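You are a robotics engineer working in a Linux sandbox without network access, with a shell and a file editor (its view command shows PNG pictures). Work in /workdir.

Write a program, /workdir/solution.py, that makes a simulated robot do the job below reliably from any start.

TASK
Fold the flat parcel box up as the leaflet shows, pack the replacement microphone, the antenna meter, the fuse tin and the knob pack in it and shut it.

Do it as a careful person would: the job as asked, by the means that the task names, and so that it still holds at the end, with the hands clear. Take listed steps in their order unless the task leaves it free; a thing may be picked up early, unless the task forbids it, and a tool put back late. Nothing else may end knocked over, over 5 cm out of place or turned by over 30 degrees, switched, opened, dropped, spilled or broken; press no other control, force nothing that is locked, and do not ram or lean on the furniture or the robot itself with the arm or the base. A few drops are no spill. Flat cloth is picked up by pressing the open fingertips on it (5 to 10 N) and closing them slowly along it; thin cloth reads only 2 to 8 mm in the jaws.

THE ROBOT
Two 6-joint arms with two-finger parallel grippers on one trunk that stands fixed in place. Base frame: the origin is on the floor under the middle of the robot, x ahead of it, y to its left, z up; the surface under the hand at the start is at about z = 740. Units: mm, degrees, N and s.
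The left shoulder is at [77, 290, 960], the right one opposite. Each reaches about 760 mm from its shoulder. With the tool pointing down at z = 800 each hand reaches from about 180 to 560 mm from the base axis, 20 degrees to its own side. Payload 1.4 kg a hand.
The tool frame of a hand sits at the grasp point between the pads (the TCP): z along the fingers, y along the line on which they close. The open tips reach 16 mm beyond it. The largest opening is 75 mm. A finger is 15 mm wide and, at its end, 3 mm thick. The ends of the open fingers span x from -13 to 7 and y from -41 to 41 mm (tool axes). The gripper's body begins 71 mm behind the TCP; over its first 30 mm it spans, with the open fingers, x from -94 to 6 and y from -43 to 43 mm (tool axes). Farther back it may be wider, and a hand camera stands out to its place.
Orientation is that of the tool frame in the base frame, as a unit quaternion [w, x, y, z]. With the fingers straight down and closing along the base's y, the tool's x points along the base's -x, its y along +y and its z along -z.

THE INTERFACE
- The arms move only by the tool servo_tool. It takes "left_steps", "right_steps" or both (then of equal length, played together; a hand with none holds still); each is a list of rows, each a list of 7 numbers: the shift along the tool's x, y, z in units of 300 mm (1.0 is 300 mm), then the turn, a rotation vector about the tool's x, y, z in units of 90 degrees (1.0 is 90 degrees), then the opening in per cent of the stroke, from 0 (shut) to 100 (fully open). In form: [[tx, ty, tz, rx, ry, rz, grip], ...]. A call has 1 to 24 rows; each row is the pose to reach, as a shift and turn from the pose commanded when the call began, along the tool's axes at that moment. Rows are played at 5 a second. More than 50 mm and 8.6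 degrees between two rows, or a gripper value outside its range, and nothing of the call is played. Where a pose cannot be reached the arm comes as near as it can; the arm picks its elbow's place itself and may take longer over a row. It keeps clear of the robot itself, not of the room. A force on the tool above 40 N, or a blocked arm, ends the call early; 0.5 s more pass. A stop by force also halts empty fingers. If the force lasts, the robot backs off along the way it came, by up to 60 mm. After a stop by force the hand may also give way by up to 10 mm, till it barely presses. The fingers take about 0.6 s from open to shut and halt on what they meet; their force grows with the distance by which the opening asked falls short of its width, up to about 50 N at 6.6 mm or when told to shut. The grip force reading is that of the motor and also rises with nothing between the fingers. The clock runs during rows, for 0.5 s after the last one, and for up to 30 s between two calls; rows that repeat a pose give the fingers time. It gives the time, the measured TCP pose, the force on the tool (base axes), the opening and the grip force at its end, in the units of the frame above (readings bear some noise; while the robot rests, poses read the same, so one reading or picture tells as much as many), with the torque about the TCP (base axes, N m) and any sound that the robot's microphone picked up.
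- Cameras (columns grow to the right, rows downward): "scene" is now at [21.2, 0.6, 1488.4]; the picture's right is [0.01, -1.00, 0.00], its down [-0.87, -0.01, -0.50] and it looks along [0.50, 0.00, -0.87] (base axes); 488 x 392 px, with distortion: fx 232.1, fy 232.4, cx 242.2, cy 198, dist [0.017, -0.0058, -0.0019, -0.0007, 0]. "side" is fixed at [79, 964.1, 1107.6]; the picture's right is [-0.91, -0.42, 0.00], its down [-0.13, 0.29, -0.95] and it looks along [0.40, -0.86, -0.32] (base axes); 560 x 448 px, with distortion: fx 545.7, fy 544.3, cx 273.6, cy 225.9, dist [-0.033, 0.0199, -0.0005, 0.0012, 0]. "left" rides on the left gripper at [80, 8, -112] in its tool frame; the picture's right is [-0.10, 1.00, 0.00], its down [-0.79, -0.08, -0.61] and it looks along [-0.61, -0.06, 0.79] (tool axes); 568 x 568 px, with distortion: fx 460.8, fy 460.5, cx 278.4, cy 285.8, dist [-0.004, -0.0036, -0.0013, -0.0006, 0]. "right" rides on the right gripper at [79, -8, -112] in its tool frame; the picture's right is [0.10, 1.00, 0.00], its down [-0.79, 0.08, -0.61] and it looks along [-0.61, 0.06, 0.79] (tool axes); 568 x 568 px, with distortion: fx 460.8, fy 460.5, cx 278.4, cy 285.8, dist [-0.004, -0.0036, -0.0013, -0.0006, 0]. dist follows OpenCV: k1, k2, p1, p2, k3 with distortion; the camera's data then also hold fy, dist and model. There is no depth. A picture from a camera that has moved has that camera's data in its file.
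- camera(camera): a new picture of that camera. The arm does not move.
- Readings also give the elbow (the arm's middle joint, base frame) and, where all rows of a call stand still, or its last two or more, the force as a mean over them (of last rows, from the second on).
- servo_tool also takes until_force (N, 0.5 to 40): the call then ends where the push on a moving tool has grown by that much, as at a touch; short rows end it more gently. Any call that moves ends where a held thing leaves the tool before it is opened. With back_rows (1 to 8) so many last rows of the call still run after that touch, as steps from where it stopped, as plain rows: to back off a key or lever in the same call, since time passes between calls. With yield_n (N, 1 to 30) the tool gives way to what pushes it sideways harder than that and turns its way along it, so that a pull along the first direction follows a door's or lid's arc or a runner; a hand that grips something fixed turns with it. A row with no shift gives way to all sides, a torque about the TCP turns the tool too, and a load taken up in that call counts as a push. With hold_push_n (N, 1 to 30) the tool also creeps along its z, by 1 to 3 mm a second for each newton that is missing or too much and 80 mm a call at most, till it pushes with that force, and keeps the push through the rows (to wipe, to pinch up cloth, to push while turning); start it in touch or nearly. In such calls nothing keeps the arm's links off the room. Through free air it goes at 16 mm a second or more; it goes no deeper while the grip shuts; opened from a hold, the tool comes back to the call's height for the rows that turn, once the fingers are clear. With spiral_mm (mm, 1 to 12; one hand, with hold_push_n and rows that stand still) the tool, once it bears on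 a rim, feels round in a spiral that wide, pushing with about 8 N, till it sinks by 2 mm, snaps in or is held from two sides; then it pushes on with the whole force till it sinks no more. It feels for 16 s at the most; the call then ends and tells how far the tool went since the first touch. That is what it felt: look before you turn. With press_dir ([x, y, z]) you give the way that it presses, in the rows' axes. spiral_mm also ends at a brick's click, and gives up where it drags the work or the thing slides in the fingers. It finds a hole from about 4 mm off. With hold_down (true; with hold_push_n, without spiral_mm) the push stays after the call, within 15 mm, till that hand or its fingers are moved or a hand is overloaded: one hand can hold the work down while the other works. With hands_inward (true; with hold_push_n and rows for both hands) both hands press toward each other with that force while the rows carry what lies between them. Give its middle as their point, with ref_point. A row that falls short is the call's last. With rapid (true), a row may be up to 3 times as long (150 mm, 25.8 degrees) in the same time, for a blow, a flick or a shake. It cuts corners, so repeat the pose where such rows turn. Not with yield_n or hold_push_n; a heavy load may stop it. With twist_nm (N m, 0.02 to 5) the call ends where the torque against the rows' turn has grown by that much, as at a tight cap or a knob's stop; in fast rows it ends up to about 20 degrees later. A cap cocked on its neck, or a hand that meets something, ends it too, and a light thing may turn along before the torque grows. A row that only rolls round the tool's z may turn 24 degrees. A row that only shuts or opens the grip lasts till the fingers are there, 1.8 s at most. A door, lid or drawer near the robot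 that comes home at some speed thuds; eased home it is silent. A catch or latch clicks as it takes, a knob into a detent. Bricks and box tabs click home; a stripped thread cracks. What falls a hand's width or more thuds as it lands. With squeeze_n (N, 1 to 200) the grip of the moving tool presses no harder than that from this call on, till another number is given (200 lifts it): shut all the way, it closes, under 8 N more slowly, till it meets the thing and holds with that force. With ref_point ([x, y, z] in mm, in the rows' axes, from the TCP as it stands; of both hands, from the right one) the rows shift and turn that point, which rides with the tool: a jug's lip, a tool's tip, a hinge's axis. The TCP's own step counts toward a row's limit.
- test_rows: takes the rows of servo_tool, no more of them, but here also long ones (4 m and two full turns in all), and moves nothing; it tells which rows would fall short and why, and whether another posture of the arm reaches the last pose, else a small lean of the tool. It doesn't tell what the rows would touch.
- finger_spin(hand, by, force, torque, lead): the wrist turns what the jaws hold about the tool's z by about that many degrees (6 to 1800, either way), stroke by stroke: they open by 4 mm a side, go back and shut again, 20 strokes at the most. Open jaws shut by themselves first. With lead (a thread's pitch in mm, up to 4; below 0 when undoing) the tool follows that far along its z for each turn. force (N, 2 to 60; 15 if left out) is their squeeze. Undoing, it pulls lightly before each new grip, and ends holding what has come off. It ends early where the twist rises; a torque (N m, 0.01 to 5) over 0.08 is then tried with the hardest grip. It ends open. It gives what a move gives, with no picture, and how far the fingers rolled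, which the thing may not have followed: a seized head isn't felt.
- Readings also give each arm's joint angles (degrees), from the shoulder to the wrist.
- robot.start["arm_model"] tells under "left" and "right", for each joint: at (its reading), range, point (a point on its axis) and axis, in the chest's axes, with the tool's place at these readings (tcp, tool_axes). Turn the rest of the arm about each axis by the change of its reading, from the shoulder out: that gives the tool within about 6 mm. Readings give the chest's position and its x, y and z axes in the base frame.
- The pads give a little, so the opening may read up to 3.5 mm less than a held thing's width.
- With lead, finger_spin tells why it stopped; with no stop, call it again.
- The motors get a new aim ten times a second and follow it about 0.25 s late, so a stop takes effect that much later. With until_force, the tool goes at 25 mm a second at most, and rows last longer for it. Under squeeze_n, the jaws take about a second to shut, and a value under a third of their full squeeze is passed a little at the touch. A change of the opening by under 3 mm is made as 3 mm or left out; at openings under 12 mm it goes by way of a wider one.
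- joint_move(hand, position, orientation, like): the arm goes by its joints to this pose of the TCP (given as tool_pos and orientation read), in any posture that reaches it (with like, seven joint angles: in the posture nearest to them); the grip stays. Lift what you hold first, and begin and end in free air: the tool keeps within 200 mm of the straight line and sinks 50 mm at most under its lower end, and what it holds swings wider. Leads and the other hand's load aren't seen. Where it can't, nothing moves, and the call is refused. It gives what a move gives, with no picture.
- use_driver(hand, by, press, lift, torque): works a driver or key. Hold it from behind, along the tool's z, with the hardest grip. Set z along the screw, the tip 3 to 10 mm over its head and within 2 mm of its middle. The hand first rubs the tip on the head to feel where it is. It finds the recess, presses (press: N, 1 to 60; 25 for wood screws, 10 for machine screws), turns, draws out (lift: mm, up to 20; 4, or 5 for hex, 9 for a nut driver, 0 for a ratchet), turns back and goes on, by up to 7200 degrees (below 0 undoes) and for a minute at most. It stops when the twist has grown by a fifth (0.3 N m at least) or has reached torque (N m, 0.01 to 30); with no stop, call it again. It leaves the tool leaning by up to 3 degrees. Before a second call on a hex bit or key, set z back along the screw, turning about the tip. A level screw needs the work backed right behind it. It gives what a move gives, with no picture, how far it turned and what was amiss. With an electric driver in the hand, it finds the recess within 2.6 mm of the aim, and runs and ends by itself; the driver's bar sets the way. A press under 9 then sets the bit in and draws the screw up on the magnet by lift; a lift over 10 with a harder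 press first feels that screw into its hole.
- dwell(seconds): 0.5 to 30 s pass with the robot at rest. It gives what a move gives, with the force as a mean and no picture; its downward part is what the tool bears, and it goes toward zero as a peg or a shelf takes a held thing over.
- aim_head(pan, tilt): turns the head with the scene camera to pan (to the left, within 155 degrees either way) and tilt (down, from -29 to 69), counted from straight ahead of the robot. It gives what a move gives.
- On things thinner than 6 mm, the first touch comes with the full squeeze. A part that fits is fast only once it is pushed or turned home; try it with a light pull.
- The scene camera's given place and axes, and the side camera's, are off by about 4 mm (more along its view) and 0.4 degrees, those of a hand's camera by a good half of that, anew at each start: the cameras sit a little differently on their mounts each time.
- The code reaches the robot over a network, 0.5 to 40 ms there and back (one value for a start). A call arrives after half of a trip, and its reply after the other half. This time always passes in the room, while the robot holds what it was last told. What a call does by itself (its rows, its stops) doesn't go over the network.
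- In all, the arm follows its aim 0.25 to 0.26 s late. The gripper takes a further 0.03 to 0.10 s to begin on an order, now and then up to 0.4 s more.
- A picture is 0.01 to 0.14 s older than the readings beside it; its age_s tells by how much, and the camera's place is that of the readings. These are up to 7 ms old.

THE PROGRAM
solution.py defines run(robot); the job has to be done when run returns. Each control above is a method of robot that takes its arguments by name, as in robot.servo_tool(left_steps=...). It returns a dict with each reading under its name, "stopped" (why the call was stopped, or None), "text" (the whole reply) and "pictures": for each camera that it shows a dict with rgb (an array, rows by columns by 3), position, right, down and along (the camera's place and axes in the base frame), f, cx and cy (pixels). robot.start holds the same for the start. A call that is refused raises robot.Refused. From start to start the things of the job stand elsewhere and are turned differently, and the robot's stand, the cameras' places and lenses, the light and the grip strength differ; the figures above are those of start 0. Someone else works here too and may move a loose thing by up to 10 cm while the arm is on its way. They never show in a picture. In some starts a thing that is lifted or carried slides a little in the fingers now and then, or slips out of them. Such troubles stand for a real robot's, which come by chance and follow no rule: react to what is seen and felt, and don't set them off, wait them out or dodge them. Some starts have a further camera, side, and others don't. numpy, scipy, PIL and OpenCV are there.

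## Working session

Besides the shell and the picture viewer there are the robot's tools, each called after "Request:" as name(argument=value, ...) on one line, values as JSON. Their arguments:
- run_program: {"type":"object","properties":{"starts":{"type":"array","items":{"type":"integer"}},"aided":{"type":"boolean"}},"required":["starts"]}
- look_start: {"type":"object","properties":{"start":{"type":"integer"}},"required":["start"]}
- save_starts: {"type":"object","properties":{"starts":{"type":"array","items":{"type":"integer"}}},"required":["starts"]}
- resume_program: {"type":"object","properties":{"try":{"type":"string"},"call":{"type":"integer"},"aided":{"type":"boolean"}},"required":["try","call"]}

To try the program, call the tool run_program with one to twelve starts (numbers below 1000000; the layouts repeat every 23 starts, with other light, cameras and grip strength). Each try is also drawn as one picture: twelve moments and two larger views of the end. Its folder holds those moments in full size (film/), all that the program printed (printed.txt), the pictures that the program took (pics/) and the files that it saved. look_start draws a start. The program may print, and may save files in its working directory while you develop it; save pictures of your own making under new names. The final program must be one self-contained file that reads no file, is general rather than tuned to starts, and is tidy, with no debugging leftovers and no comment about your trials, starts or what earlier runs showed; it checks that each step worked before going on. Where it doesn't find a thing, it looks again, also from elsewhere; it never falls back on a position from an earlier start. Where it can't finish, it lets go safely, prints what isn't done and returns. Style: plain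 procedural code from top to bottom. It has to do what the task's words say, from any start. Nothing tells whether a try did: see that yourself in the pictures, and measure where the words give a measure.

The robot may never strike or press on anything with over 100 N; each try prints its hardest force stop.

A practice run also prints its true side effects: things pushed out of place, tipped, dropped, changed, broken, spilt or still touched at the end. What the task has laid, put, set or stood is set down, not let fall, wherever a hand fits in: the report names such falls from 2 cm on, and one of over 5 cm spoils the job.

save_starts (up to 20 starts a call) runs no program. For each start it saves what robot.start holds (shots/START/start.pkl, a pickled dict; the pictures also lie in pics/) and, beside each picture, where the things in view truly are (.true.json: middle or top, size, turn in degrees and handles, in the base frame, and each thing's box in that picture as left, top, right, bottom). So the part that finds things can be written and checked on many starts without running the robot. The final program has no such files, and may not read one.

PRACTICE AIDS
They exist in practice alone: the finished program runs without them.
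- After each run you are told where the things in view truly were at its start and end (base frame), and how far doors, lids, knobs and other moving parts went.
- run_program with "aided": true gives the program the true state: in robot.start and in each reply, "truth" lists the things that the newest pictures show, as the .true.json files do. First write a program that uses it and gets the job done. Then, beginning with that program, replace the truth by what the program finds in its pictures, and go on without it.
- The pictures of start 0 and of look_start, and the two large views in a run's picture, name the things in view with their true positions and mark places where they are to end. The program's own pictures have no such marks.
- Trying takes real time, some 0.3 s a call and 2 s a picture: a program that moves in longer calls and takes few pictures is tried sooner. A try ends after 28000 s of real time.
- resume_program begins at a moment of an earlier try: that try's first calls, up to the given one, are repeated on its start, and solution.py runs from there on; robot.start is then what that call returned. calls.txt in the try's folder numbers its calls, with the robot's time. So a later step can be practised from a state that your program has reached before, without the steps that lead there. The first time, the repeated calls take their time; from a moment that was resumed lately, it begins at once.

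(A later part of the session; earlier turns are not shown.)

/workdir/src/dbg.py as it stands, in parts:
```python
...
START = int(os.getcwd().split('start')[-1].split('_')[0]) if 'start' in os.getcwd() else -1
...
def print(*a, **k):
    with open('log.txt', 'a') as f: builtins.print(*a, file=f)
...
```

View /workdir/v/a.png

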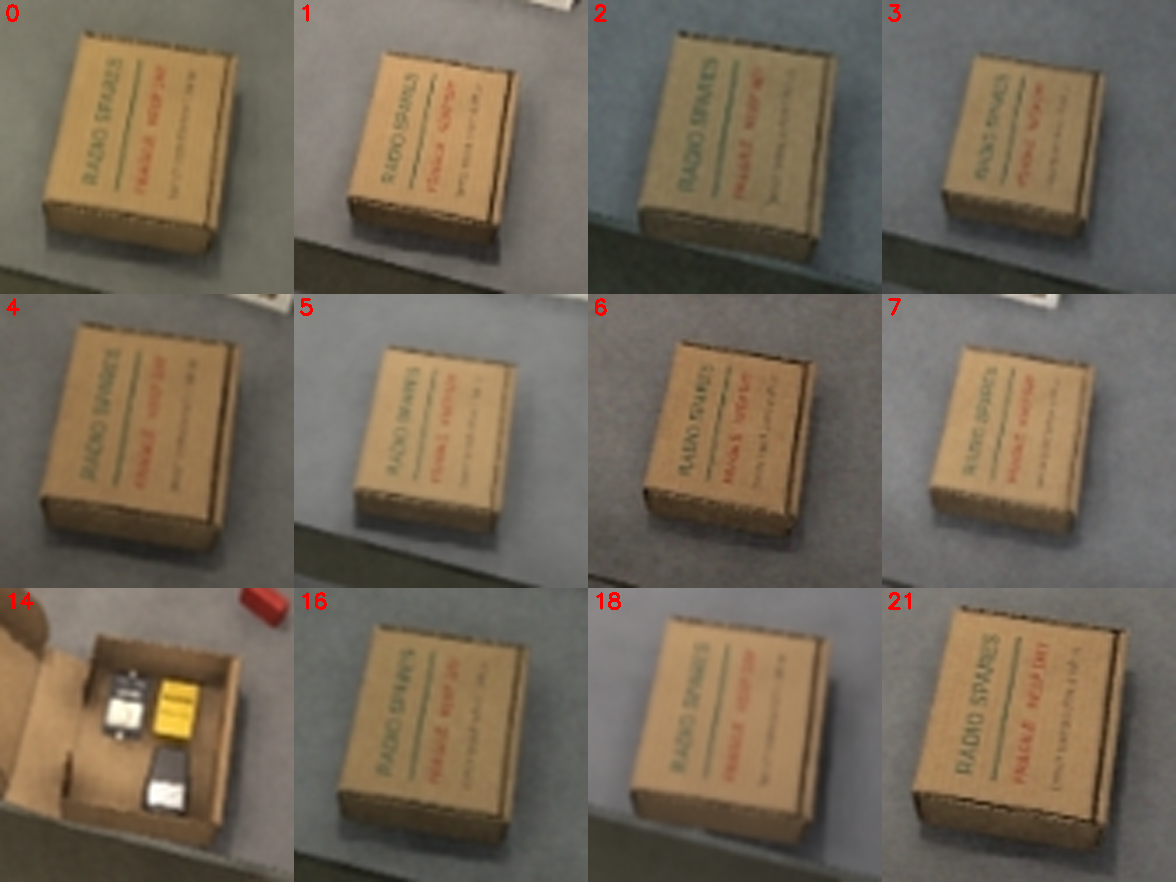

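```bash
cd /workdir && cat > lg2.sh <<'E'
#!/bin/bash
# lg2.sh RUN START n0 n1 : log lines between call numbers
python - "$@" <<'P'
import sys,re
r,s,a,b=sys.argv[1:5]; n=0
for l in open('/workdir/runs/%s_start%s/log.txt'%(r,s)):
    m=re.match(r'\s*(?:\[|look |sight |NOTE |MARK \w+ call )(\d+)',l)
    if m: n=int(m.group(1))
    if int(a)<=n<=int(b):
        l=re.sub(r' r \[[^\]]*\] f',' f',l); l=re.sub(r'\[\s+','[',l); l=re.sub(r'\s+',' ',l).replace('. ',' ').replace('.]',']').replace(' f [0 0 0]','')
        l=re.sub(r' box \[(\d+), (-?\d+), \d+\]',r' B\1,\2',l); print(l[:190])
P
E
chmod +x lg2.sh; grep MARK runs/060_start14/log.txt; grep -n "sight\|around .*(\|took\|drag\|over\|down r" runs/060_start14/log.txt | sed -E 's/ r \[[^]]*\] f \[[^]]*\]//; s/ +/ /g; s/ box.*//' | cut -c1-150
```

```text
MARK clear_table call 68 t 94.8
MARK fold_sides call 145 t 184.1
MARK fold_ears call 386 t 516.6
MARK fold_front call 504 t 728.2
MARK lifted call 534 t 777.6
MARK fold_lid call 615 t 901.9
MARK pack call 799 t 1228.3
9: sight 75 microphone [408.5 -57. 151. ] score 0.88 err [-1.5 -3. -1. ]
10:[81] around microphone (0, 8, 0) r [-188. -296.2 10.4] e [2.4 1. 4.7] op 71.9 0.0
11:[82] took r [-190.2 -296.8 6.5] e [0.1 0.4 0.7] op 46.5 21.5
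12:[86] over r [-205.6 -349.3 51.9] e [0.7 1.3 1.2] op 46.5 22.5
13:[94] down r [-204.9 -350.1 11.7] e [1.4 0.5 5. ] op 46.5 21.5
14: sight 103 microphone [ 411. -112. 180.] score 0.90 err [-2. -3. 0.]
15: sight 110 knob pack [545.5 1. 18. ] score 1.17 err [-0.5 -6. 0. ]
16:[117] around knob pack (180, 24, 0) r [ -44.2 -287.2 2.8] e [-4.1 0.8 -0.8] op 63.7 0.1
17:[118] took r [ -43.5 -287.8 3.3] e [-3.4 0.2 -0.4] op 39.6 21.7
18:[124] over r [ -77.6 -355.8 49.3] e [1.4 0.5 0.6] op 39.6 21.8
19:[131] down r [ -78.2 -357.1 5.5] e [ 0.7 -0.8 0.8] op 39.6 21.1
20: sight 141 knob pack [536. -77. 0.] score 1.16 err [-2. -6. 1.]
205: sight 807 knob pack [535. -77. 0.] score 1.08 err [-3. -6. 1.]
206:[814] around knob pack (180, 16, 0) r [ 127.7 -155.6 2.2] e [-1.1 -0.7 -1.4] op 63.4 0.0 FW=89 IW=92
207:[815] took r [ 130.8 -154.1 2.9] e [ 2. 0.7 -0.7] op 39.3 21.3
208:[823] over r [ 47.8 -25. 92.7] e [2. 0. 4.1] op 39.3 21.6
210:[832] down r [ 43.1 -22.7 8.3] e [-2.7 2.3 0.7] op 39.3 21.9
211: sight 843 knob pack [442.2 48.3 4. ] score 1.16 err [ 1.2 -3.7 1. ]
213: sight 847 microphone [ 412. -112. 180.] score 0.92 err [-1. -3. 0.]
214:[852] around microphone (0, 8, 0) r [ -0.6 -178.6 7.3] e [-1.2 0.4 1.6] op 71.9 0.1
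215:[853] took r [ 0.3 -179.2 6.9] e [-0.4 -0.1 1.2] op 46.5 21.5
216:[860] over r [-41.1 -23.7 90.4] e [ 1.2 -0.7 -0.3] op 46.5 22.0
218:[869] down r [-46.1 -23.9 11.8] e [-3.7 -0.9 2.1] op 46.5 21.5
219: sight 879 microphone [353.2 38.8 186. ] score 0.88 err [ 0.2 -2.2 1. ]
221: sight 883 antenna meter [ 675.5 -107. 159. ] score 0.58 err [-8.5 -5. 1. ]
222: sight 886 antenna meter [ 673.5 -109. 155. ] score 0.57 err [-10.5 -7. -3. ]
223:[890] around antenna meter (14, 45, 0) r [ 266.9 -203.2 5.3] e [ 0.2 -2. -0.3] op 74.9 0.0
224:[891] took r [ 266.5 -202.1 5.4] e [-0.3 -1. -0.2] op 43.9 22.1
225:[899] over r [ 180.1 -222.1 46.8] e [-2.2 -1.9 -3.8] op 43.9 22.4
226:[907] down r [ 183. -221.3 8.6] e [ 0.6 -1.1 2. ] op 43.9 22.7
227: sight 917 antenna meter [ 596. -140. 179.] score 0.67 err [-7. -8. -1.]
228: sight 922 antenna meter [ 599. -137. 181.] score 0.69 err [-4. -5. 1.]
229:[929] around antenna meter (0, 24, 0) r [ 188.8 -222.3 4.1] e [ 1.5 -0.6 -0.6] op 68.0 0.1
230:[930] took r [ 188.8 -222.5 4.1] e [ 1.5 -0.8 -0.6] op 43.9 22.5
231:[938] over r [39. 29.9 92.2] e [-0. -0.1 2.6] op 43.9 22.4
233:[947] down r [39.2 32.3 11.1] e [0.2 2.3 2.4] op 43.9 21.9
234: sight 957 antenna meter [437. 102. 184.] score 0.76 err [ 4. -3. 0.]
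236: sight 962 fuse tin [647.5 23. 128. ] score 1.02 err [-1.5 -6. 0. ]
237:[969] drag r [242.9 -64.9 10.3] e [-4.4 0.8 -2.6] op 0.0 14.6 BW=24? L=26
238:[970] dragged r [ 162.7 -119.9 -3.7] e [-13.5 0.9 -16.6] op 0.0 14.6 BW=23
240: sight 985 fuse tin [630.5 7. 122. ] score 0.77 err [ 2.5 -5. -6. ]
241:[993] drag r [231.5 -79.9 33.3] e [2.6 0.1 1.8] op 0.0 0.0
242:[994] dragged r [ 129.1 -145.3 -3. ] e [-28.2 -10.7 -34.5] op 0.0 0.1
244: sight 1008 fuse tin [609.5 -8. 132. ] score 1.07 err [-0.5 -4. 3. ]
245:[1015] drag r [201.7 -92.6 11.1] e [-4.9 0.4 -2. ] op 0.0 10.8
246:[1016] dragged r [ 116.3 -152.3 -3.5] e [-19.2 -4.2 -16.6] op 0.0 10.8
248: sight 1030 fuse tin [594.5 -34. 74. ] score 0.85 err [ 8.5 -10. -54. ]
249: sight 1037 fuse tin [597.5 -33. 60. ] score 0.87 err [ 11.5 -9. -68. ]
250:[1044] around fuse tin (180, 28, 12) r [ 190.3 -119.7 9.5] e [-4.3 -3.2 0.7] op 74.9 0.0
251:[1045] took r [ 193.9 -118.6 12.6] e [-0.8 -2. 3.8] op 17.5 20.6
252: sight 1053 fuse tin [620.5 -27. 61. ] score 0.57 err [ 10.5 -11. 2. ]
254: sight 1063 fuse tin [616.5 0. 59. ] score 0.52 err [ 6.5 16. 0. ]
256: sight 1074 fuse tin [618.5 -27. 64. ] score 0.55 err [ 8.5 -11. 5. ]
258: sight 1085 fuse tin [620.5 -31. 55. ] score 0.58 err [ 10.5 -15. -4. ]
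260: sight 1093 fuse tin [633.5 -7. 61. ] score 0.55 err [23.5 9. 2. ]
262: sight 1104 fuse tin [611.5 -36. 63. ] score 0.54 err [ 1.5 -20. 4. ]
264: sight 1113 fuse tin [618.5 -28. 64. ] score 0.55 err [ 8.5 -12. 5. ]
266: sight 1122 fuse tin [617.5 -1. 60. ] score 0.53 err [ 7.5 15. 1. ]
268: sight 1131 fuse tin [617.5 0. 59. ] score 0.52 err [ 7.5 16. 0. ]
270: sight 1141 fuse tin [620.5 -26. 62. ] score 0.56 err [ 10.5 -10. 3. ]
272: sight 1152 fuse tin [619.5 -26. 61. ] score 0.56 err [ 9.5 -10. 2. ]
274: sight 1160 fuse tin [618.5 1. 60. ] score 0.53 err [ 8.5 17. 1. ]
276: sight 1171 fuse tin [618.5 -28. 61. ] score 0.57 err [ 8.5 -12. 2. ]
```

```bash
cd /workdir && ./lg2.sh 060 4 448 475; echo; ./lg2.sh 060 21 530 552; echo; ./lg2.sh 060 5 100 118; echo;  ./lg2.sh 060 18 205 290
```

```text
[448] roll -81 31 r [-10.1 -79.4 38.6] e [-0.1 1.6 7.6] f [2.1 3.7 -7.3] op 42.8 1.6 IW=24 LFE=92 LS=90 RFE=92 RS=90 WT=97 B396,174 0 0 
[449] roll -81 22 r [-6.5 -79.8 25.7] e [3.5 1.2 3.7] f [2 3.8 -7.8] op 42.3 1.8 IW=38 B396,174 0 0 
[450] roll -81 13 r [-5 -80 13.8] e [5 1 0.8] f [1.5 3.7 -7.7] op 42.4 3.0 IW=47 RFE=91 B396,174 0 0 
[451] roll -81 6 r [-5.4 -79.6 5.4] e [4.6 1.4 -0.6] f [1 3.5 -7.3] op 42.4 3.6 LFE=90 B396,174 0 0 ROOM 39 
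[452] squeezed r [-4.8 -76.4 5 ] e [5.2 -2.4 -1 ] f [0 1 -3] op 8.4 54.2 IW=109 LFE=89 LS=88 RFE=89 RS=88 WT=70 B396,174 0 0 
[454] rubbed r [-5.3 -76.7 3.4] e [-0.4 -0.3 0.4] f [0 0 -4] op 9.2 9.4 IW=108 WT=72 B396,174 0 0 
[457] squeezed r [-11.7 -75.8 15.6] e [-1.7 -1.8 -8.4] f [0 1 -3] op 8.5 53.6 IW=101 WT=78 B396,174 0 0 
 NOTE 459 None [('heard', 'click, click')] 
[459] rubbed r [-11.8 -77.4 7.1] e [-0.1 -1.6 -1.5] f [0 0 -14] op 9.4 10.4 IW=98 WT=82 B396,174 0 0 
 NOTE 460 stopped in row 2 (right hand): the force on the tool passed its limit at 40 N (the readings are from after the stop); the commanded pose is now the measured one [] 
MARK fold_lid call 470 t 739.8 

[530] roll -81 31 r [-9.9 -79.9 36.9] e [0.1 1.1 5.9] f [2.3 4.6 -7.1] op 41.6 1.5 IW=26 LFE=92 LS=90 RFE=92 RS=90 WT=96 B395,184 3 0 
[531] roll -81 22 r [-5.8 -80.3 22.6] e [4.2 0.7 0.6] f [1.9 4.5 -7 ] op 42.1 2.4 IW=40 WT=98 B395,184 3 0 ROOM 39 
[532] roll -81 13 r [-6.1 -79.7 16.3] e [3.9 1.3 3.3] f [1.7 4.5 -7.3] op 42.1 3.1 IW=44 B395,184 3 0 ROOM 39 
[533] roll -81 6 r [-7.3 -78.6 7 ] e [2.7 2.4 1 ] f [1.4 4.4 -7.3] op 42.4 5.1 IW=48 LFE=90 RFE=91 B395,184 3 0 ROOM 38 
[534] squeezed r [-5.4 -76.9 4.6] e [4.6 -2.9 -1.4] f [-0 1 -3] op 8.4 49.8 IW=109 LFE=89 LS=88 RFE=89 RS=88 WT=70 B395,184 3 0 
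[536] rubbed r [-7.7 -75.8 2.3] e [-2.3 1.1 -0.3] f [0 0 -4] op 9.2 8.6 IW=106 WT=73 B395,184 3 0 
[539] squeezed r [-10.8 -75.5 14.7] e [-0.8 -1.5 -9.3] f [-0 1 -3] op 8.6 50.0 IW=102 WT=78 B395,184 3 0 
 NOTE 541 None [('heard', 'click, click')] 
[541] rubbed r [-15.2 -77 1.6] e [-4.4 -1.5 -6.1] f [0 0 -14] op 9.5 10.2 IW=98 WT=82 B395,184 3 0 
 NOTE 542 stopped in row 1 (right hand): the force on the tool passed its limit at 40 N (the readings are from after the stop); the commanded pose is now the measured one [] 

[108] press l [-98.5 44.2 3 ] e [-7 4.2 -2.2] f [0 0 -16] op 74.5 0.0 B450,123 3 0 
 NOTE 110 stopped in row 1 (left hand): the force on the tool passed its limit at 40 N (the readings are from after the stop); the commanded pose is now the measured one [] 
[112] sq l [-106.1 39.9 2.5] e [-0.7 -1.4 0.1] op 57.1 0.0 B450,123 3 0 
[114] roll 40 l [-103.1 39.5 7 ] e [-7.2 -0.5 -0.2] f [0 0 -16] op 50.9 12.1 LS=42 B450,123 3 0 

[205] sq l [-108.6 -43.2 -0.5] e [-9.8 -3.2 -2.2] f [0 0 -16] op 52.4 8.2 B471,345 -17 0 
[207] roll 44 l [-106.8 -41.7 1.5] e [5.5 -1.7 -18.8] f [0 0 -16] op 0.0 32.7 B470,345 -17 0 
 look 212 left moved [-1 0.7 -0.1] share 0.78 n 94 err [-5 -0.5 -0.1] NS 1/0 u2.1 s0.8 
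[218] press l [-100.9 -43.5 -0.5] e [-9.4 -3.5 -5.7] f [0 0 -20] op 73.9 0.1 B471,345 -17 0 
[220] sq l [-117.1 -42.7 -1.5] e [-15.7 -2.7 -6 ] f [0 0 -20] op 47.1 12.4 B470,345 -17 0 
 look 225 left moved [-1 -0.5 -0.1] share 0.79 n 96 err [-5.2 -1 -0.2] NS 0/0 u2.1 s0.7 
[232] press l [-106.7 -47 -4 ] e [-15.2 -7 -4.3] f [0 0 -20] op 75.0 0.0 B470,345 -17 0 
 NOTE 233 stopped in row 5 (left hand): the force on the tool passed its limit at 40 N (the readings are from after the stop); the commanded pose is now the measured one [] 
[236] sq l [-113 -47.2 -1.8] e [-4.2 -3.2 -2.7] f [0 0 -20] op 53.4 12.5 B467,346 -18 0 
[238] roll 44 l [-101.3 -43.3 4.2] e [-7.7 -3.3 3.8] f [0 0 -20] op 53.0 11.0 LS=47 B467,346 -18 0 
 look 244 left moved [-2.5 1.8 -0.2] share 0.77 n 94 err [-5.1 0.4 -0.1] NS 19/17 u1.9 s0.7 
[253] press l [-99.6 -44 -0.2] e [-8.1 -4 -0.8] f [0 0 -11] op 71.8 0.0 LS=17 B467,346 -17 0 
 NOTE 254 stopped in row 5 (left hand): the force on the tool passed its limit at 40 N (the readings are from after the stop); the commanded pose is now the measured one [] 
[257] sq l [-109.2 -43.6 0.9] e [-1.3 -0.4 -0.5] f [0 0 -11] op 53.6 14.6 LS=18 B462,347 -18 0 
[259] roll 44 l [-104.7 -43.4 14.1] e [-6.9 -3.4 9.3] f [0 0 -11] op 41.4 8.2 LS=71 B462,347 -18 0 
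 NOTE 261 stopped in row 2 (left hand): the force on the tool passed its limit at 40 N (the readings are from after the stop); the commanded pose is now the measured one [] 
 look 267 left moved [-4.9 0.8 -0.7] share 0.67 n 84 err [-4.7 0.2 0.1] NS 38/37 u1.4 s0.6 
 look 272 left moved [1.2 -3.2 -0.3] share 0.71 n 92 err [-3.5 -3 -0.2] NS 37/37 u1.2 s0.7 
[277] around l [-131.5 20.4 20 ] e [-0.5 0.4 0.5] op 54.7 0.0 LS=36 B462,347 -18 0 
 NOTE 278 stopped in row 7 (left hand): the held thing left the tool; the commanded pose is now the measured one [] 
[281] gripped l [-93.8 18.9 45.6] e [2.7 -1.1 2.1] op 2.5 29.9 LS=87 B466,344 -18 1 
 look 282 left moved [0.6 -1.4 -0.3] share 0.76 n 41 err [-4.7 -3.3 -0.4] 
[290] carried l [-96.7 20.8 48.3] e [0.7 -0.2 1.7] op 2.5 29.9 RS=1 B403,175 0 1 
```

```bash
cd /workdir && cat src/cd_things.py; cat > stat.py <<'E'
import sys,re,glob
for d in sorted(glob.glob('runs/%s_start*'%sys.argv[1]),key=lambda d:int(d.split('start')[1])):
    t=open(d+'/log.txt').read(); parts=re.split(r'MARK (\w+) call',t); P=dict(zip(parts[1::2],parts[2::2]))
    c=lambda k,w: len(re.findall(w,P.get(k,'')))
    print(d.split('start')[1].rjust(4),'clear',c('clear_table','took'),'| pinch',c('fold_sides','] press'),'take',c('fold_sides','] around'),'sweep',c('fold_sides','waited'),'| ears',c('fold_ears','] around'),'| lift',c('fold_front','lifted r'),'crease',c('lifted','] around'),'roll',c('lifted','raised'),'sq',c('lifted','squeezed'),'| flap',c('fold_lid','] press'),'grabs',c('fold_lid','] around'),'| pack',c('pack','] around'),'| stops',t.count('passed its limit'),t.count('left the tool'),t.count('out of reach'),'|',t.strip().split('\n')[-1][:60])
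E
mv stat.py rstat.py; python rstat.py 060
```

```text
# ---------------------------------------------------------------- the table, the leaflet and the things to pack

def oblong(start, end, half):
    return [(start, -half), (end, -half), (end, half), (start, half)]


# Each thing: its length, width and height, the outline of its body and that of a pale patch on its top.
ITEMS = {
    'fuse tin': ((58, 38, 18), oblong(-29, 29, 19), None),
    'knob pack': ((66, 40, 20), oblong(-33, 33, 20), None),
    'microphone': ((78, 48, 24), [(-38.5, -11), (-31, -18.2), (24, -22.5), (33, -18.5), (38.5, -10), (38.5, 10),
                                  (33, 18.5), (24, 22.5), (-31, 18.2), (-38.5, 11)], oblong(3, 29, 17)),
    'antenna meter': ((86, 44, 22), oblong(-35, 35, 22), oblong(0, 31, 18)),
}
DARK = ['microphone', 'antenna meter']


def find_table(picture):
    """The x of the table's near edge and the y of its right edge."""
    tint, (x, y) = np.log(picture['smooth'] + 8), S['box'][:2]
    xs, ys = np.arange(x - 120, x + 260, 3.), np.arange(y - 310, y - 670, -3.)
    olive = np.median(overhead(picture, tint[..., 1] - tint[..., 2], xs, ys), axis=0)
    right = ys[gaussian_filter1d(olive, 3, order=1, mode='nearest').argmax()]
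    xs, ys = np.arange(x - 90, 140, -3.), np.arange(right + 10, y - 170, 3.)
    slope = gaussian_filter1d(overhead(picture, tint, xs, ys), 1, axis=0, order=1)
    strength = np.linalg.norm(np.clip(0, *np.percentile(slope, (30, 70), axis=1)), axis=1)
    return xs[np.argmax(strength >= .3 * strength.max())], right


def find_leaflet(picture):
    """The two ends of the leaflet's foot, the right one first, or None."""
    xs, ys = np.arange(S['box'][0] + 100, 1000, 3.), np.arange(-250, 800, 3.)
    pale = overhead(picture, picture['smooth'].min(-1) * (picture['hidden'] == 0), xs, ys)
    white = cv2.morphologyEx((pale > .72 * np.percentile(pale, 97)).astype(np.uint8), cv2.MORPH_CLOSE, np.ones((5, 5)))
    count, labels, stats = cv2.connectedComponentsWithStats(white)[:3]
    if count < 2 or stats[1:, 4].max() < 1500:
        return None
    sheet = labels == 1 + stats[1:, 4].argmax()
    rim = np.c_[xs[sheet.argmax(0)], ys][sheet.any(0)]
    trials = [(np.abs(rim[:, 0] - x - slope * (rim[:, 1] - y)) < 5)
              for x, y in rim[::4] for slope in np.arange(-.4, .41, .02)]
    foot = rim[max(trials, key=np.sum)]
    line = np.polyfit(foot[:, 1], foot[:, 0], 1)
    return np.array([[np.polyval(line, y), y] for y in (foot[0, 1], foot[-1, 1])])


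def corners_of(name, pose, margin=0.):
    """The eight corners of a thing that lies on the table."""
    length, width, height = ITEMS[name][0]
    return to_room([[*corner, z] for z in (0, height)
                    for corner in oblong(-length / 2 - margin, length / 2 + margin, width / 2 + margin)], pose)


def blot(picture, mask, points):
    cv2.fillConvexPoly(mask, cv2.convexHull(np.round(project(picture, points)).astype(np.int32)), 1)


def box_shape(picture, margin=5):
    """Where the box is in a picture."""
    mask = np.zeros(picture['light'].shape, np.uint8)
    for R, shift, rim in zip(*panel_frames(S['box'], S['fold']), RIMS):
        blot(picture, mask, rim @ R.T + shift)
    return cv2.dilate(mask, np.ones((margin, margin)))


def colours(picture, name, skip):
    """The picture's colours against the table's, and how much each pixel has those of a thing."""
    tint = np.log(picture['smooth'] + 12)
    grey = (skip == 0) & (np.ptp(tint, axis=-1) < .3)
    tint -= np.median(tint[grey], axis=0) if grey.any() else 0
    red, green, blue = np.moveaxis(tint, -1, 0)
    reds, yellows, cards = np.clip([(red - green - .35) / .3, (green - blue - .45) / .2, (red - blue - .3) / .15], 0, 1)
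    dark = .4 * np.clip(np.abs(green) / .4, 0, 1) * (1 - cards) - cards
    hue = {'fuse tin': reds - yellows, 'knob pack': yellows - reds}.get(name, dark)
    return np.dstack([tint, hue * (1 - skip)]).astype(np.float32)


def rim_of(outline):
    """Points along a closed outline, with their outward normals."""
    points, normals = along_line(outline + outline[:1], 4)
    return points * [1, 1, 0], normals


def match_item(picture, name, centre, reach, yaws, skip, floor=0.):
    """The pose within reach of a place at which a thing's edges and colours best fit a picture, and how well."""
    (length, width, height), outline, patch = ITEMS[name]
    step = 1. if picture['name'] in SIDE else 2.
    count, border = 2 * int(reach / step) + 1, int(48 / step)
    span = (np.arange(count + 2 * border) - count // 2 - border) * step
    layers, bins = colours(picture, name, skip), np.radians(np.arange(0, 360, 15))
    edges, rises = {}, []
    for z in floor, floor + height:
        view = overhead(picture, layers, centre[0] + span, centre[1] + span, z)
        seen = overhead(picture, 1 - skip.astype(np.float32), centre[0] + span, centre[1] + span, z) > .99
        down, right = (cv2.Sobel(view[..., :3], -1, axis, 1 - axis) / 4 for axis in (0, 1))
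        slopes = [down * np.cos(angle) + right * np.sin(angle) for angle in bins[:12]]
        sizes = np.linalg.norm(slopes, axis=-1)
        contrast = np.maximum(sizes - .7 * np.roll(sizes, 6, 0), 0)
        edges[z] = np.where(seen, contrast / (contrast + .25), .08)
    rises = np.sign(np.sum(slopes, axis=-1)) * edges[z]

    def gather(images, points, normals):
        cells = np.round(points[:, :2] / step).astype(int) + border
        kinds = np.round(np.degrees(np.arctan2(normals[:, 1], normals[:, 0])) / 15).astype(int) % len(images)
        return sum(images[k][i:i + count, j:j + count] for k, (i, j) in zip(kinds, cells))

    eye = picture['camera'][0] - np.r_[centre[:2], TABLE]
    inside = np.array([[u, v, 0] for u in np.linspace(-.38, .38, 7) * length for v in np.linspace(-.35, .35, 4) * width])
    falls, best = np.r_[-rises, rises], (-np.inf, None)
    for yaw in yaws:
        R = rot(Z, yaw)
        points, normals = (part @ R.T for part in rim_of(outline))
        facing = ((eye - points) * normals).sum(1) > 0
        score = (gather(edges[z], points, normals) + gather(edges[floor], points[facing], normals[facing])) / (len(points) + facing.sum())
        if patch:
            points, normals = (part @ R.T for part in rim_of(patch))
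            score = .6 * score + .4 * gather(falls, points, normals) / len(points)
        score = score + .5 * gather([view[..., 3]], inside @ R.T, inside) / len(inside)
        cell = np.unravel_index(score.argmax(), score.shape)
        best = max(best, (score[cell], np.r_[centre[:2] + span[border:][list(cell)], yaw]), key=lambda pair: pair[0])
    return best[1], best[0]


def fit_item(picture, name, centre, reach, skip, floor=0.):
    pose, score = match_item(picture, name, centre, reach, range(0, 360 if name in DARK else 180, 6), skip, floor)
    return match_item(picture, name, pose, 6, pose[2] + np.arange(-5, 6), skip, floor)


def spot_items(picture, names):
    """Where the scene camera sees these things on the table."""
    near, right = S['table']
    inside = np.zeros(picture['light'].shape, np.uint8)
    blot(picture, inside, np.array([[x, y, TABLE + z] for x in (near - 8, 760) for y in (right - 8, 300) for z in (0, 20)]))
    skip = (1 - inside) | picture['hidden'] | box_shape(picture)
    blot(picture, skip, leaflet_points(15))
    clear, found = skip.copy(), {}
    for name in set(S['items']) - set(names):
        blot(picture, skip, corners_of(name, S['items'][name], 4))
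    for name in [name for name in ITEMS if name in names]:
        pose, score = fit_item(picture, name, np.array([(near + 740) / 2, right + 250]), 290, skip)
        print('   spot', name, pose, round(score, 2))
        if score > (.42 if name in DARK else .62):
            found[name] = pose
            blot(picture, skip, corners_of(name, pose, 4))
    if set(DARK) <= set(found):
        fits = {(name, at): fit_item(picture, name, found[at], 12, clear) for name in DARK for at in DARK}
        order = max(DARK, DARK[::-1], key=lambda order: sum(fits[pair][1] for pair in zip(DARK, order)))
        found.update({name: fits[name, at][0] for name, at in zip(DARK, order)})
    return found


def leaflet_points(margin=0.):
    """Points on the leaflet, which leans back from its foot."""
    a, b = np.c_[S['leaflet'], [TABLE, TABLE]]
    along = unit(b - a)
    slope = np.cross(along, Z) * np.cos(np.radians(55)) + Z * np.sin(np.radians(55))
    return np.vstack([np.linspace(a - margin * along, b + margin * along, 22) + s * slope
                      for s in np.linspace(-margin, 310 + margin, 16)])
   0 clear 1 | pinch 5 take 1 sweep 2 | ears 4 | lift 1 crease 1 roll 1 sq 2 | flap 2 grabs 5 | pack 5 | stops 0 1 0 | DONE BW=89 FW=89? IW=94? LBE=89 LFE=89? LLW=88 LS=89 L=89 LF
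   1 clear 1 | pinch 4 take 1 sweep 2 | ears 4 | lift 1 crease 1 roll 1 sq 2 | flap 2 grabs 5 | pack 4 | stops 0 2 0 | DONE BW=87 FW=89? IW=92? LBE=89 LFE=89? LLW=88 LS=89 L=92 LF
   2 clear 0 | pinch 4 take 1 sweep 2 | ears 4 | lift 1 crease 1 roll 1 sq 2 | flap 2 grabs 5 | pack 4 | stops 0 0 0 | DONE BW=89 FW=89? IW=96? LBE=89 LFE=89? LLW=88 LS=89 L=90 LF
   3 clear 2 | pinch 6 take 3 sweep 2 | ears 4 | lift 1 crease 1 roll 1 sq 2 | flap 2 grabs 5 | pack 6 | stops 0 2 0 | DONE BW=87 FW=89? IW=95? LBE=89 LFE=89? LLW=88 LS=89? L=92? 
   4 clear 0 | pinch 4 take 1 sweep 2 | ears 4 | lift 1 crease 1 roll 1 sq 2 | flap 2 grabs 5 | pack 4 | stops 1 1 0 | DONE BW=87 FW=89? IW=93? LBE=89 LFE=89? LLW=88 LS=89 L=91 LF
   5 clear 1 | pinch 4 take 1 sweep 2 | ears 4 | lift 1 crease 1 roll 1 sq 2 | flap 2 grabs 5 | pack 6 | stops 1 0 0 | DONE BW=89 FW=89? IW=97? LBE=89 LFE=89? LLW=88 LS=89 L=90 LF
   6 clear 1 | pinch 4 take 1 sweep 2 | ears 4 | lift 1 crease 1 roll 1 sq 2 | flap 2 grabs 5 | pack 5 | stops 0 2 0 | DONE BW=88 FW=89? IW=95? LBE=89 LFE=89? LLW=88 LS=89 L=93 LF
   7 clear 1 | pinch 4 take 1 sweep 2 | ears 4 | lift 1 crease 1 roll 1 sq 2 | flap 2 grabs 5 | pack 4 | stops 0 0 0 | DONE BW=90 FW=89? IW=97? LBE=89 LFE=89? LLW=88 LS=89 L=91 LF
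  14 clear 2 | pinch 4 take 4 sweep 2 | ears 4 | lift 1 crease 1 roll 1 sq 2 | flap 2 grabs 5 | pack 5 | stops 0 2 0 | FAILED in pack: GiveUp('not all the things could be packed')
  16 clear 1 | pinch 4 take 1 sweep 2 | ears 4 | lift 1 crease 1 roll 1 sq 2 | flap 2 grabs 5 | pack 4 | stops 0 1 0 | DONE BW=89 FW=89? IW=95? LBE=89 LFE=89? LLW=88 LS=89 L=90 LF
  18 clear 3 | pinch 6 take 1 sweep 2 | ears 4 | lift 1 crease 1 roll 1 sq 2 | flap 4 grabs 5 | pack 4 | stops 3 1 0 | DONE BW=88 FW=89? IW=94? LBE=89 LFE=89? LLW=88 LS=89 L=92 LF
  21 clear 2 | pinch 4 take 1 sweep 2 | ears 4 | lift 1 crease 1 roll 1 sq 2 | flap 2 grabs 5 | pack 5 | stops 1 2 1 | DONE BW=87 FW=89? IW=94? LBE=89 LFE=89? LLW=89 LS=89 L=92 LF
```

```bash
cd /workdir && ls && wc -l src/*.py && cat mk.sh && cat src/g_items.py
```

```text
__pycache__
arm.py
cal1.py
cal2.py
cal3.py
cal_views.pkl
ck
dall.sh
dev
dry.py
ds.py
e1.py
e2.py
e3.py
e4.py
e5.py
e6.py
e7.py
e8.py
e9.py
ed.py
ends.py
fit7.pkl
geo.py
lg.sh
lg2.sh
lib.py
mk.sh
mont.py
off.py
old
pics
pv.py
rstat.py
runs
sh.py
shots
solution.py
src
start0
t1.py
t10.py
t11.py
t12.py
t13.py
t14.py
t15.py
t16.py
t17.py
t18.py
t19.py
t2.py
t20.py
t21.py
t22.py
t23.py
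t24.py
t25.py
t26.py
t27.py
t28.py
t29.py
t3.py
t30.py
t31.py
t32.py
t33.py
t34.py
t35.py
t36.py
t37.py
t38.py
t39.py
t4.py
t40.py
t41.py
t42.py
t43.py
t5.py
t6.py
t7.py
t8.py
t9.py
tab.py
v
x_lift.py
x_p.py
x_seat.py
x_u.py
   100 src/a_kin.py
   226 src/b_move.py
   305 src/c_see.py
   232 src/cc_track.py
   160 src/cd_things.py
   279 src/d_survey.py
   113 src/dbg.py
   443 src/e_fold.py
   184 src/f_lid.py
   276 src/g_items.py
    35 src/z_run.py
  2353 total
#!/bin/bash
cd /workdir; cat src/a_kin.py src/b_move.py src/c_see.py src/cc_track.py src/cd_things.py $(ls src/[d-z]_*.py) src/dbg.py "$@" > solution.py; python -m py_compile solution.py


# ---------------------------------------------------------------- handling the things

PAD = np.array([-2., 0, 8])         # the point between the pads that holds a thing's middle
OVER = 82.                          # how high a thing is lifted to pass over the box's walls
SLOTS = {'antenna meter': (38, 30), 'fuse tin': (-51, 32), 'knob pack': (46, -25), 'microphone': (-41, -23)}
GRIPS = sorted(((side + twist, pitch, roll) for side in (0, 180) for twist in (0, -14, 14, -27, 27)
                for pitch in (0, 8, 16, 20, 24, 28, 34, 40, 45, -10, -20, -28) for roll in (0, -6, 6, -12, 12)),
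               key=lambda grip: abs((grip[0] + 90) % 180 - 90) / 2 + abs(grip[1] - 8) / 4 + abs(grip[2]))


def grip_pose(name, pose, spin, pitch, roll=0):
    """The fingertips' place and the tool's axes for holding a thing that lies at this pose."""
    R = rot(Z, pose[2] + spin) @ rot(X, roll) @ rot(Y, pitch) @ frame(-Z, X)
    height = max(ITEMS[name][0][2] / 2 + 2, 11 + 28 * np.sin(np.radians(abs(roll))))
    return to_room((floor_under(pose) + height) * Z, pose) + R @ (TIP - PAD), R


def aloft(p, R, inside):
    """Where a held thing is carried: clear of the other things or, to go in or out of the box, of its walls."""
    return p + 45 * Z - inside * (OVER - 45) * R[:, 2] / -R[2, 2]


def workable(hand, name, pose, grip, gap, points, room):
    """Whether a hand gets to a thing at this pose with this grip, and away again."""
    p, R = grip_pose(name, pose, *grip)
    stops = (p, p + OVER * Z) if floor_under(pose) else (p, p - 65 * R[:, 2], aloft(p, R, False), aloft(p, R, True))
    return all(room_at(hand, at, R) > 4 for at in stops) and hand_room(p, R, gap, points) > room


def plan_move(name, goals, hands=('right', 'left')):
    """A hand and its grip on a thing as it lies, and the first of the goals at which it can set it down."""
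    pose, points, width = S['items'][name], obstacles(name), ITEMS[name][0][1]
    for hand in hands:
        tried = set()
        for spin, pitch, roll in GRIPS:
            gap = width + 9 if floor_under(pose) else 75 if spin % 180 or roll else width + 24
            if (spin // 90 in (1, 2), pitch) in tried or not workable(
                    hand, name, pose, (spin, pitch, roll), gap, points, -3 if floor_under(pose) else 3):
                continue
            tried.add((spin // 90 in (1, 2), pitch))
            for goal in goals:
                spare, room = (5, -3) if floor_under(goal) else (18, 6)
                if workable(hand, name, goal, (round(spin / 180) * 180, pitch), width + spare, points, room):
                    return hand, (spin, pitch, roll), gap, goal
    return None


def sight(hand, name, reach=35, picture=None):
    """Find a thing in a hand's picture, near where it is thought to be."""
    picture, pose = picture or photo(hand), S['items'][name]
    names = [other for other in DARK if other not in S['packed']] if name in DARK and not floor_under(pose) else []
    fits = {other: fit_item(picture, other, pose, reach, picture['hidden'], floor_under(pose)) for other in {name, *names}}
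    best = max(fits, key=lambda other: fits[other][1] + .05 * (other == name))
    found, score = fits[best]
    sighted(name, best, found, score)
    if score < (.5 if name in DARK else .75):
        return False
    S['items'][name], S['items'][best] = S['items'][best], found
    return best == name


def shift_item(name, goals):
    """Take a thing and set it down at one of the goals. Tells whether it is still known where it is."""
    width, hover, hands = ITEMS[name][0][1], None, ('right', 'left')
    for _ in range(5):
        choice = plan_move(name, goals, hands)
        if choice is None:
            return hover is not None
        hand, grip, gap, goal = choice
        p, R = grip_pose(name, S['items'][name], *grip)
        if hover and hand == hands[0] and np.linalg.norm(p - hover[0]) < 14 and np.linalg.norm(turn_of(R @ hover[1].T)) < 16:
            break
        hover, hands = (p, R), (hand, *set(SIDE) - {hand})
        park(hands[1])
        travel(hand, p + OVER * Z if floor_under(S['items'][name]) else p - 65 * R[:, 2], R, gap)
        settle(hand, within=3)
        if not sight(hand, name):
            return False
    else:
        return True
    move(hand, (p + 60 * Z if floor_under(S['items'][name]) else p - 35 * R[:, 2], R), gap=gap, step=20)
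    settle(hand, within=2)
    move(hand, (p, R), step=8, rest=1)
    st(hand, 'around %s %s' % (name, grip))
    held = np.linalg.norm(where(hand) - p) < 8
    if held:
        move(hand, (None, None), gap=0, squeeze=25, rest=4)
        st(hand, 'took')
        held = width - 10 < opening(hand) < width + 6 and carry_item(hand, name, grip, goal)
    if held:
        move(hand, (where(hand), None))
    move(hand, (None, None), gap=min(75, max(opening(hand), width - 4) + (9 if held and floor_under(goal) else 18)), rest=2)
    p, R = true_pose(hand, ARM[hand]['q'])
    p = p + R @ TIP
    move(hand, (p + 30 * Z, R), step=8)
    move(hand, (p + OVER * Z if floor_under(goal) and held else p + 30 * Z - 45 * R[:, 2], R), step=20)
    move(hand, (None, None), gap=75)
    settle(hand, within=3)
    picture = photo(hand)
    found = sight(hand, name, 30, picture)
    if found and held and floor_under(goal):
        look(hand, picture=picture)
    return found


def carry_item(hand, name, grip, goal):
    """Lift a held thing, bring it to its goal and set it down. Tells whether it stayed in the fingers."""
    start, inside = S['items'][name], floor_under(goal) > 0
    kept = lambda: opening(hand) > ITEMS[name][0][1] - 10
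    p, R = grip_pose(name, start, *grip)
    move(hand, (p + 10 * Z, R), step=5, rest=2)
    if kept():
        stops = [p + OVER * Z] if floor_under(start) else [aloft(p, R, False), aloft(p, R, inside)]
        move(hand, *[(stop, R) for stop in stops], step=15)
    if not kept():
        return False
    pose = lambda goal: grip_pose(name, goal, round(grip[0] / 180) * 180, grip[1])
    p, R = pose(goal)
    play({hand: sweep_joints(hand, nearest(hand, p + (OVER if inside else 45) * Z, R, TIP))})
    settle(hand, within=2)
    st(hand, 'over')
    S['items'][name] = goal
    if not kept():
        return False
    if inside:
        slot, picture = in_box(goal), photo(hand)
        blot(picture, picture['hidden'], corners_of(name, goal, 8) + (where(hand) - p)[2] * Z)
        look(hand, picture=picture)
        S['items'][name] = np.r_[place(*slot[:2], 0)[:2], S['box'][2] + slot[2]]
        p, R = pose(S['items'][name])
    move(hand, (p + (70 if inside else 32) * Z, R), step=15)
    settle(hand, within=1.5)
    move(hand, (p + 12 * Z, R), step=10)
    move(hand, (p + Z, R), step=3, rest=1)
    st(hand, 'down')
    return kept()


def way_room(name, pose):
    """How far a thing lies from where the box, and the fingers that fold it, will have to go."""
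    stations = [S['box'] + (S['work'] - S['box']) * share for share in np.linspace(0, 1, 6)]
    shapes = [to_room(np.c_[BLANK, np.zeros(len(BLANK))], pose)[:, :2] for pose in stations] + [[(345, -56), (410, -56)]]
    hull = cv2.convexHull(np.vstack(shapes).astype(np.float32))
    corners = corners_of(name, pose)[:4, :2]
    rim = np.vstack([np.linspace(a, b, 4, endpoint=False) for a, b in zip(corners, np.roll(corners, 1, 0))])
    return -max(cv2.pointPolygonTest(hull, tuple(point), True) for point in rim)


def lies_free(name, pose, others, room):
    """Whether a thing at this pose would lie on the table with this much room to the others."""
    on_table = (corners_of(name, pose)[:, :2] > np.subtract(S['table'], 4)).all()
    return on_table and others.query(to_room(TOPS[name][::3], pose)[:, :2])[0].min() > room


def free_spots(name):
    """Poses on the table at which a thing may wait: out of the way, apart from the others and easy to pack from."""
    near, right = S['table']
    others = [to_room(TOPS[other], pose) for other, pose in S['items'].items() if other != name]
    others = cKDTree(np.vstack(others + [leaflet_points()])[:, :2])
    spots = []
    for x in np.arange(max(near + 35, 270), 620, 15):
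        for y in np.arange(20, max(right + 25, -330), -12):
            reach = np.hypot(x - 60, y + 300)
            for yaw in (0, 30, 60, 90, -30) if reach < 470 else (0, 30) if reach < 570 else ():
                pose = np.array([x, y, yaw], float)
                if lies_free(name, pose, others, 16) and way_room(name, pose) > 20:
                    room = others.query(to_room(TOPS[name][::3], pose)[:, :2])[0].min()
                    cost = abs(reach - 400) / 12 + abs(yaw) / 10 + np.hypot(*(pose - S['items'][name])[:2]) / 25
                    spots.append((cost - min(room, 36) - min(x - near, y - right, 50) / 2, pose))
    spots = [pose for cost, pose in sorted(spots, key=lambda spot: spot[0])]
    return [pose + [0, 0, flip] for pose in spots[:12] + spots[12::6][:20] for flip in (0, 180)]


def drag_item(name):
    """Press the shut fingertips on a thing that cannot be taken where it lies and draw it to a better place."""
    hand, points = 'right', obstacles(name)
    top = lambda: to_room(ITEMS[name][0][2] * Z, S['items'][name])
    others = cKDTree(points[points[:, 2] < TABLE + 70, :2])
    toward = unit(np.r_[np.subtract((440, -170), top()[:2]), 0])
    shifts = [length * rot(Z, angle) @ toward for length in (90, 50) for angle in (0, -25, 25, -50, 50, -75, 75)]
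    shifts = [shift for shift in shifts if all(
        lies_free(name, S['items'][name] + share * shift, others, 8 * share) for share in (.3, .6, 1))]
    axes = [leaning(hand, top(), spin, pitch) for pitch in (15, 25, 35, 42, 50, 0, -15) for spin in (90, -90, 0)]
    axes = [R for R in axes for shift in shifts[:1] if all(
        room_at(hand, p, R) > 5 and hand_room(p, R, 0, points) > 4 for p in (top(), top() + 50 * Z, top() + shift))]
    if floor_under(S['items'][name]) or not axes:
        return False
    park('left')
    travel(hand, top() + 50 * Z, axes[0], 0)
    settle(hand, within=3)
    if sight(hand, name):
        move(hand, (top() + 14 * Z, None), step=15)
        settle(hand, within=2)
        p = touch_down(hand, top(), 5)
        st(hand, 'drag')
        move(hand, (p + shifts[0], None), step=5, force=2 * unit(shifts[0]) - 5 * Z)
        st(hand, 'dragged')
        lift_off(hand)
        S['items'][name] = S['items'][name] + shifts[0]
    find_loose()
    return True


def find_loose():
    """Find the things that are not packed yet: on the table, else in the box."""
    names = [name for name in ITEMS if name not in S['packed']]
    if find_items(names):
        return
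    for name in set(names) - set(S['items']):
        S['items'][name] = S['box'].copy()
        pose = viewpoint('right', place(0, 0, 0), 0, 20, 0, 270)
        if not (pose and travel('right', *pose, 75) and sight('right', name, 75)):
            raise GiveUp('the %s was not found' % name)


def move_aside(name):
    """Take a thing to a free spot. Tells whether there was a way to try."""
    spots = free_spots(name)
    if plan_move(name, spots) is None:
        return False
    if not shift_item(name, spots):
        find_loose()
    return True


def clear_table():
    """Move aside the things that lie where the box is to be folded."""
    for _ in range(10):
        find_loose()
        names = sorted((name for name in ITEMS if way_room(name, S['items'][name]) < 14),
                       key=lambda name: S['items'][name][1])
        if not names:
            return
        if not any([move_aside(name) for name in names]) and not any(drag_item(name) for name in names):
            break
    raise GiveUp('there is no room to fold the box')


def lies_packed(name):
    """Whether a thing lies in the box, clear of where the lid's wings and flap will go."""
    corners = (corners_of(name, S['items'][name]) - place(0, 0, 0)) @ heading()
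    return (np.abs(corners[:, 0]) < 89).all() and (np.abs(corners[:, 1] - 4) < 67).all()


def lies_neatly(name):
    u, v, yaw = in_box(S['items'][name]) - [*SLOTS[name], 0]
    return max(abs(u), abs(v)) < 8 and abs((yaw + 90) % 180 - 90) < 12


def pack():
    find_loose()
    tries = dict.fromkeys(SLOTS, 0)
    for _ in range(20):
        loose = sorted((name for name in SLOTS if name not in S['packed']), key=lambda name: -floor_under(S['items'][name]))
        if not loose:
            park('right')
            strays = spot_items(photo('scene'), list(ITEMS))
            if not strays:
                return
            S['items'].update(strays)
            S['packed'] -= set(strays)
            continue
        slots = {name: [np.r_[place(*SLOTS[name], 0)[:2], S['box'][2] + flip] for flip in (0, 180)] for name in loose}
        name = next((name for name in loose if plan_move(name, slots[name], ('right',))), None)
        if name is None:
            if not any(move_aside(name) for name in loose) and not any(drag_item(name) for name in loose):
                break
        elif not shift_item(name, slots[name]):
            find_loose()
        for name in [name for name in loose if floor_under(S['items'][name])]:
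            tries[name] += 1
            if lies_packed(name) and (lies_neatly(name) or tries[name] > 2 or not plan_move(name, slots[name], ('right',))):
                S['packed'].add(name)
    raise GiveUp('not all the things could be packed')
```

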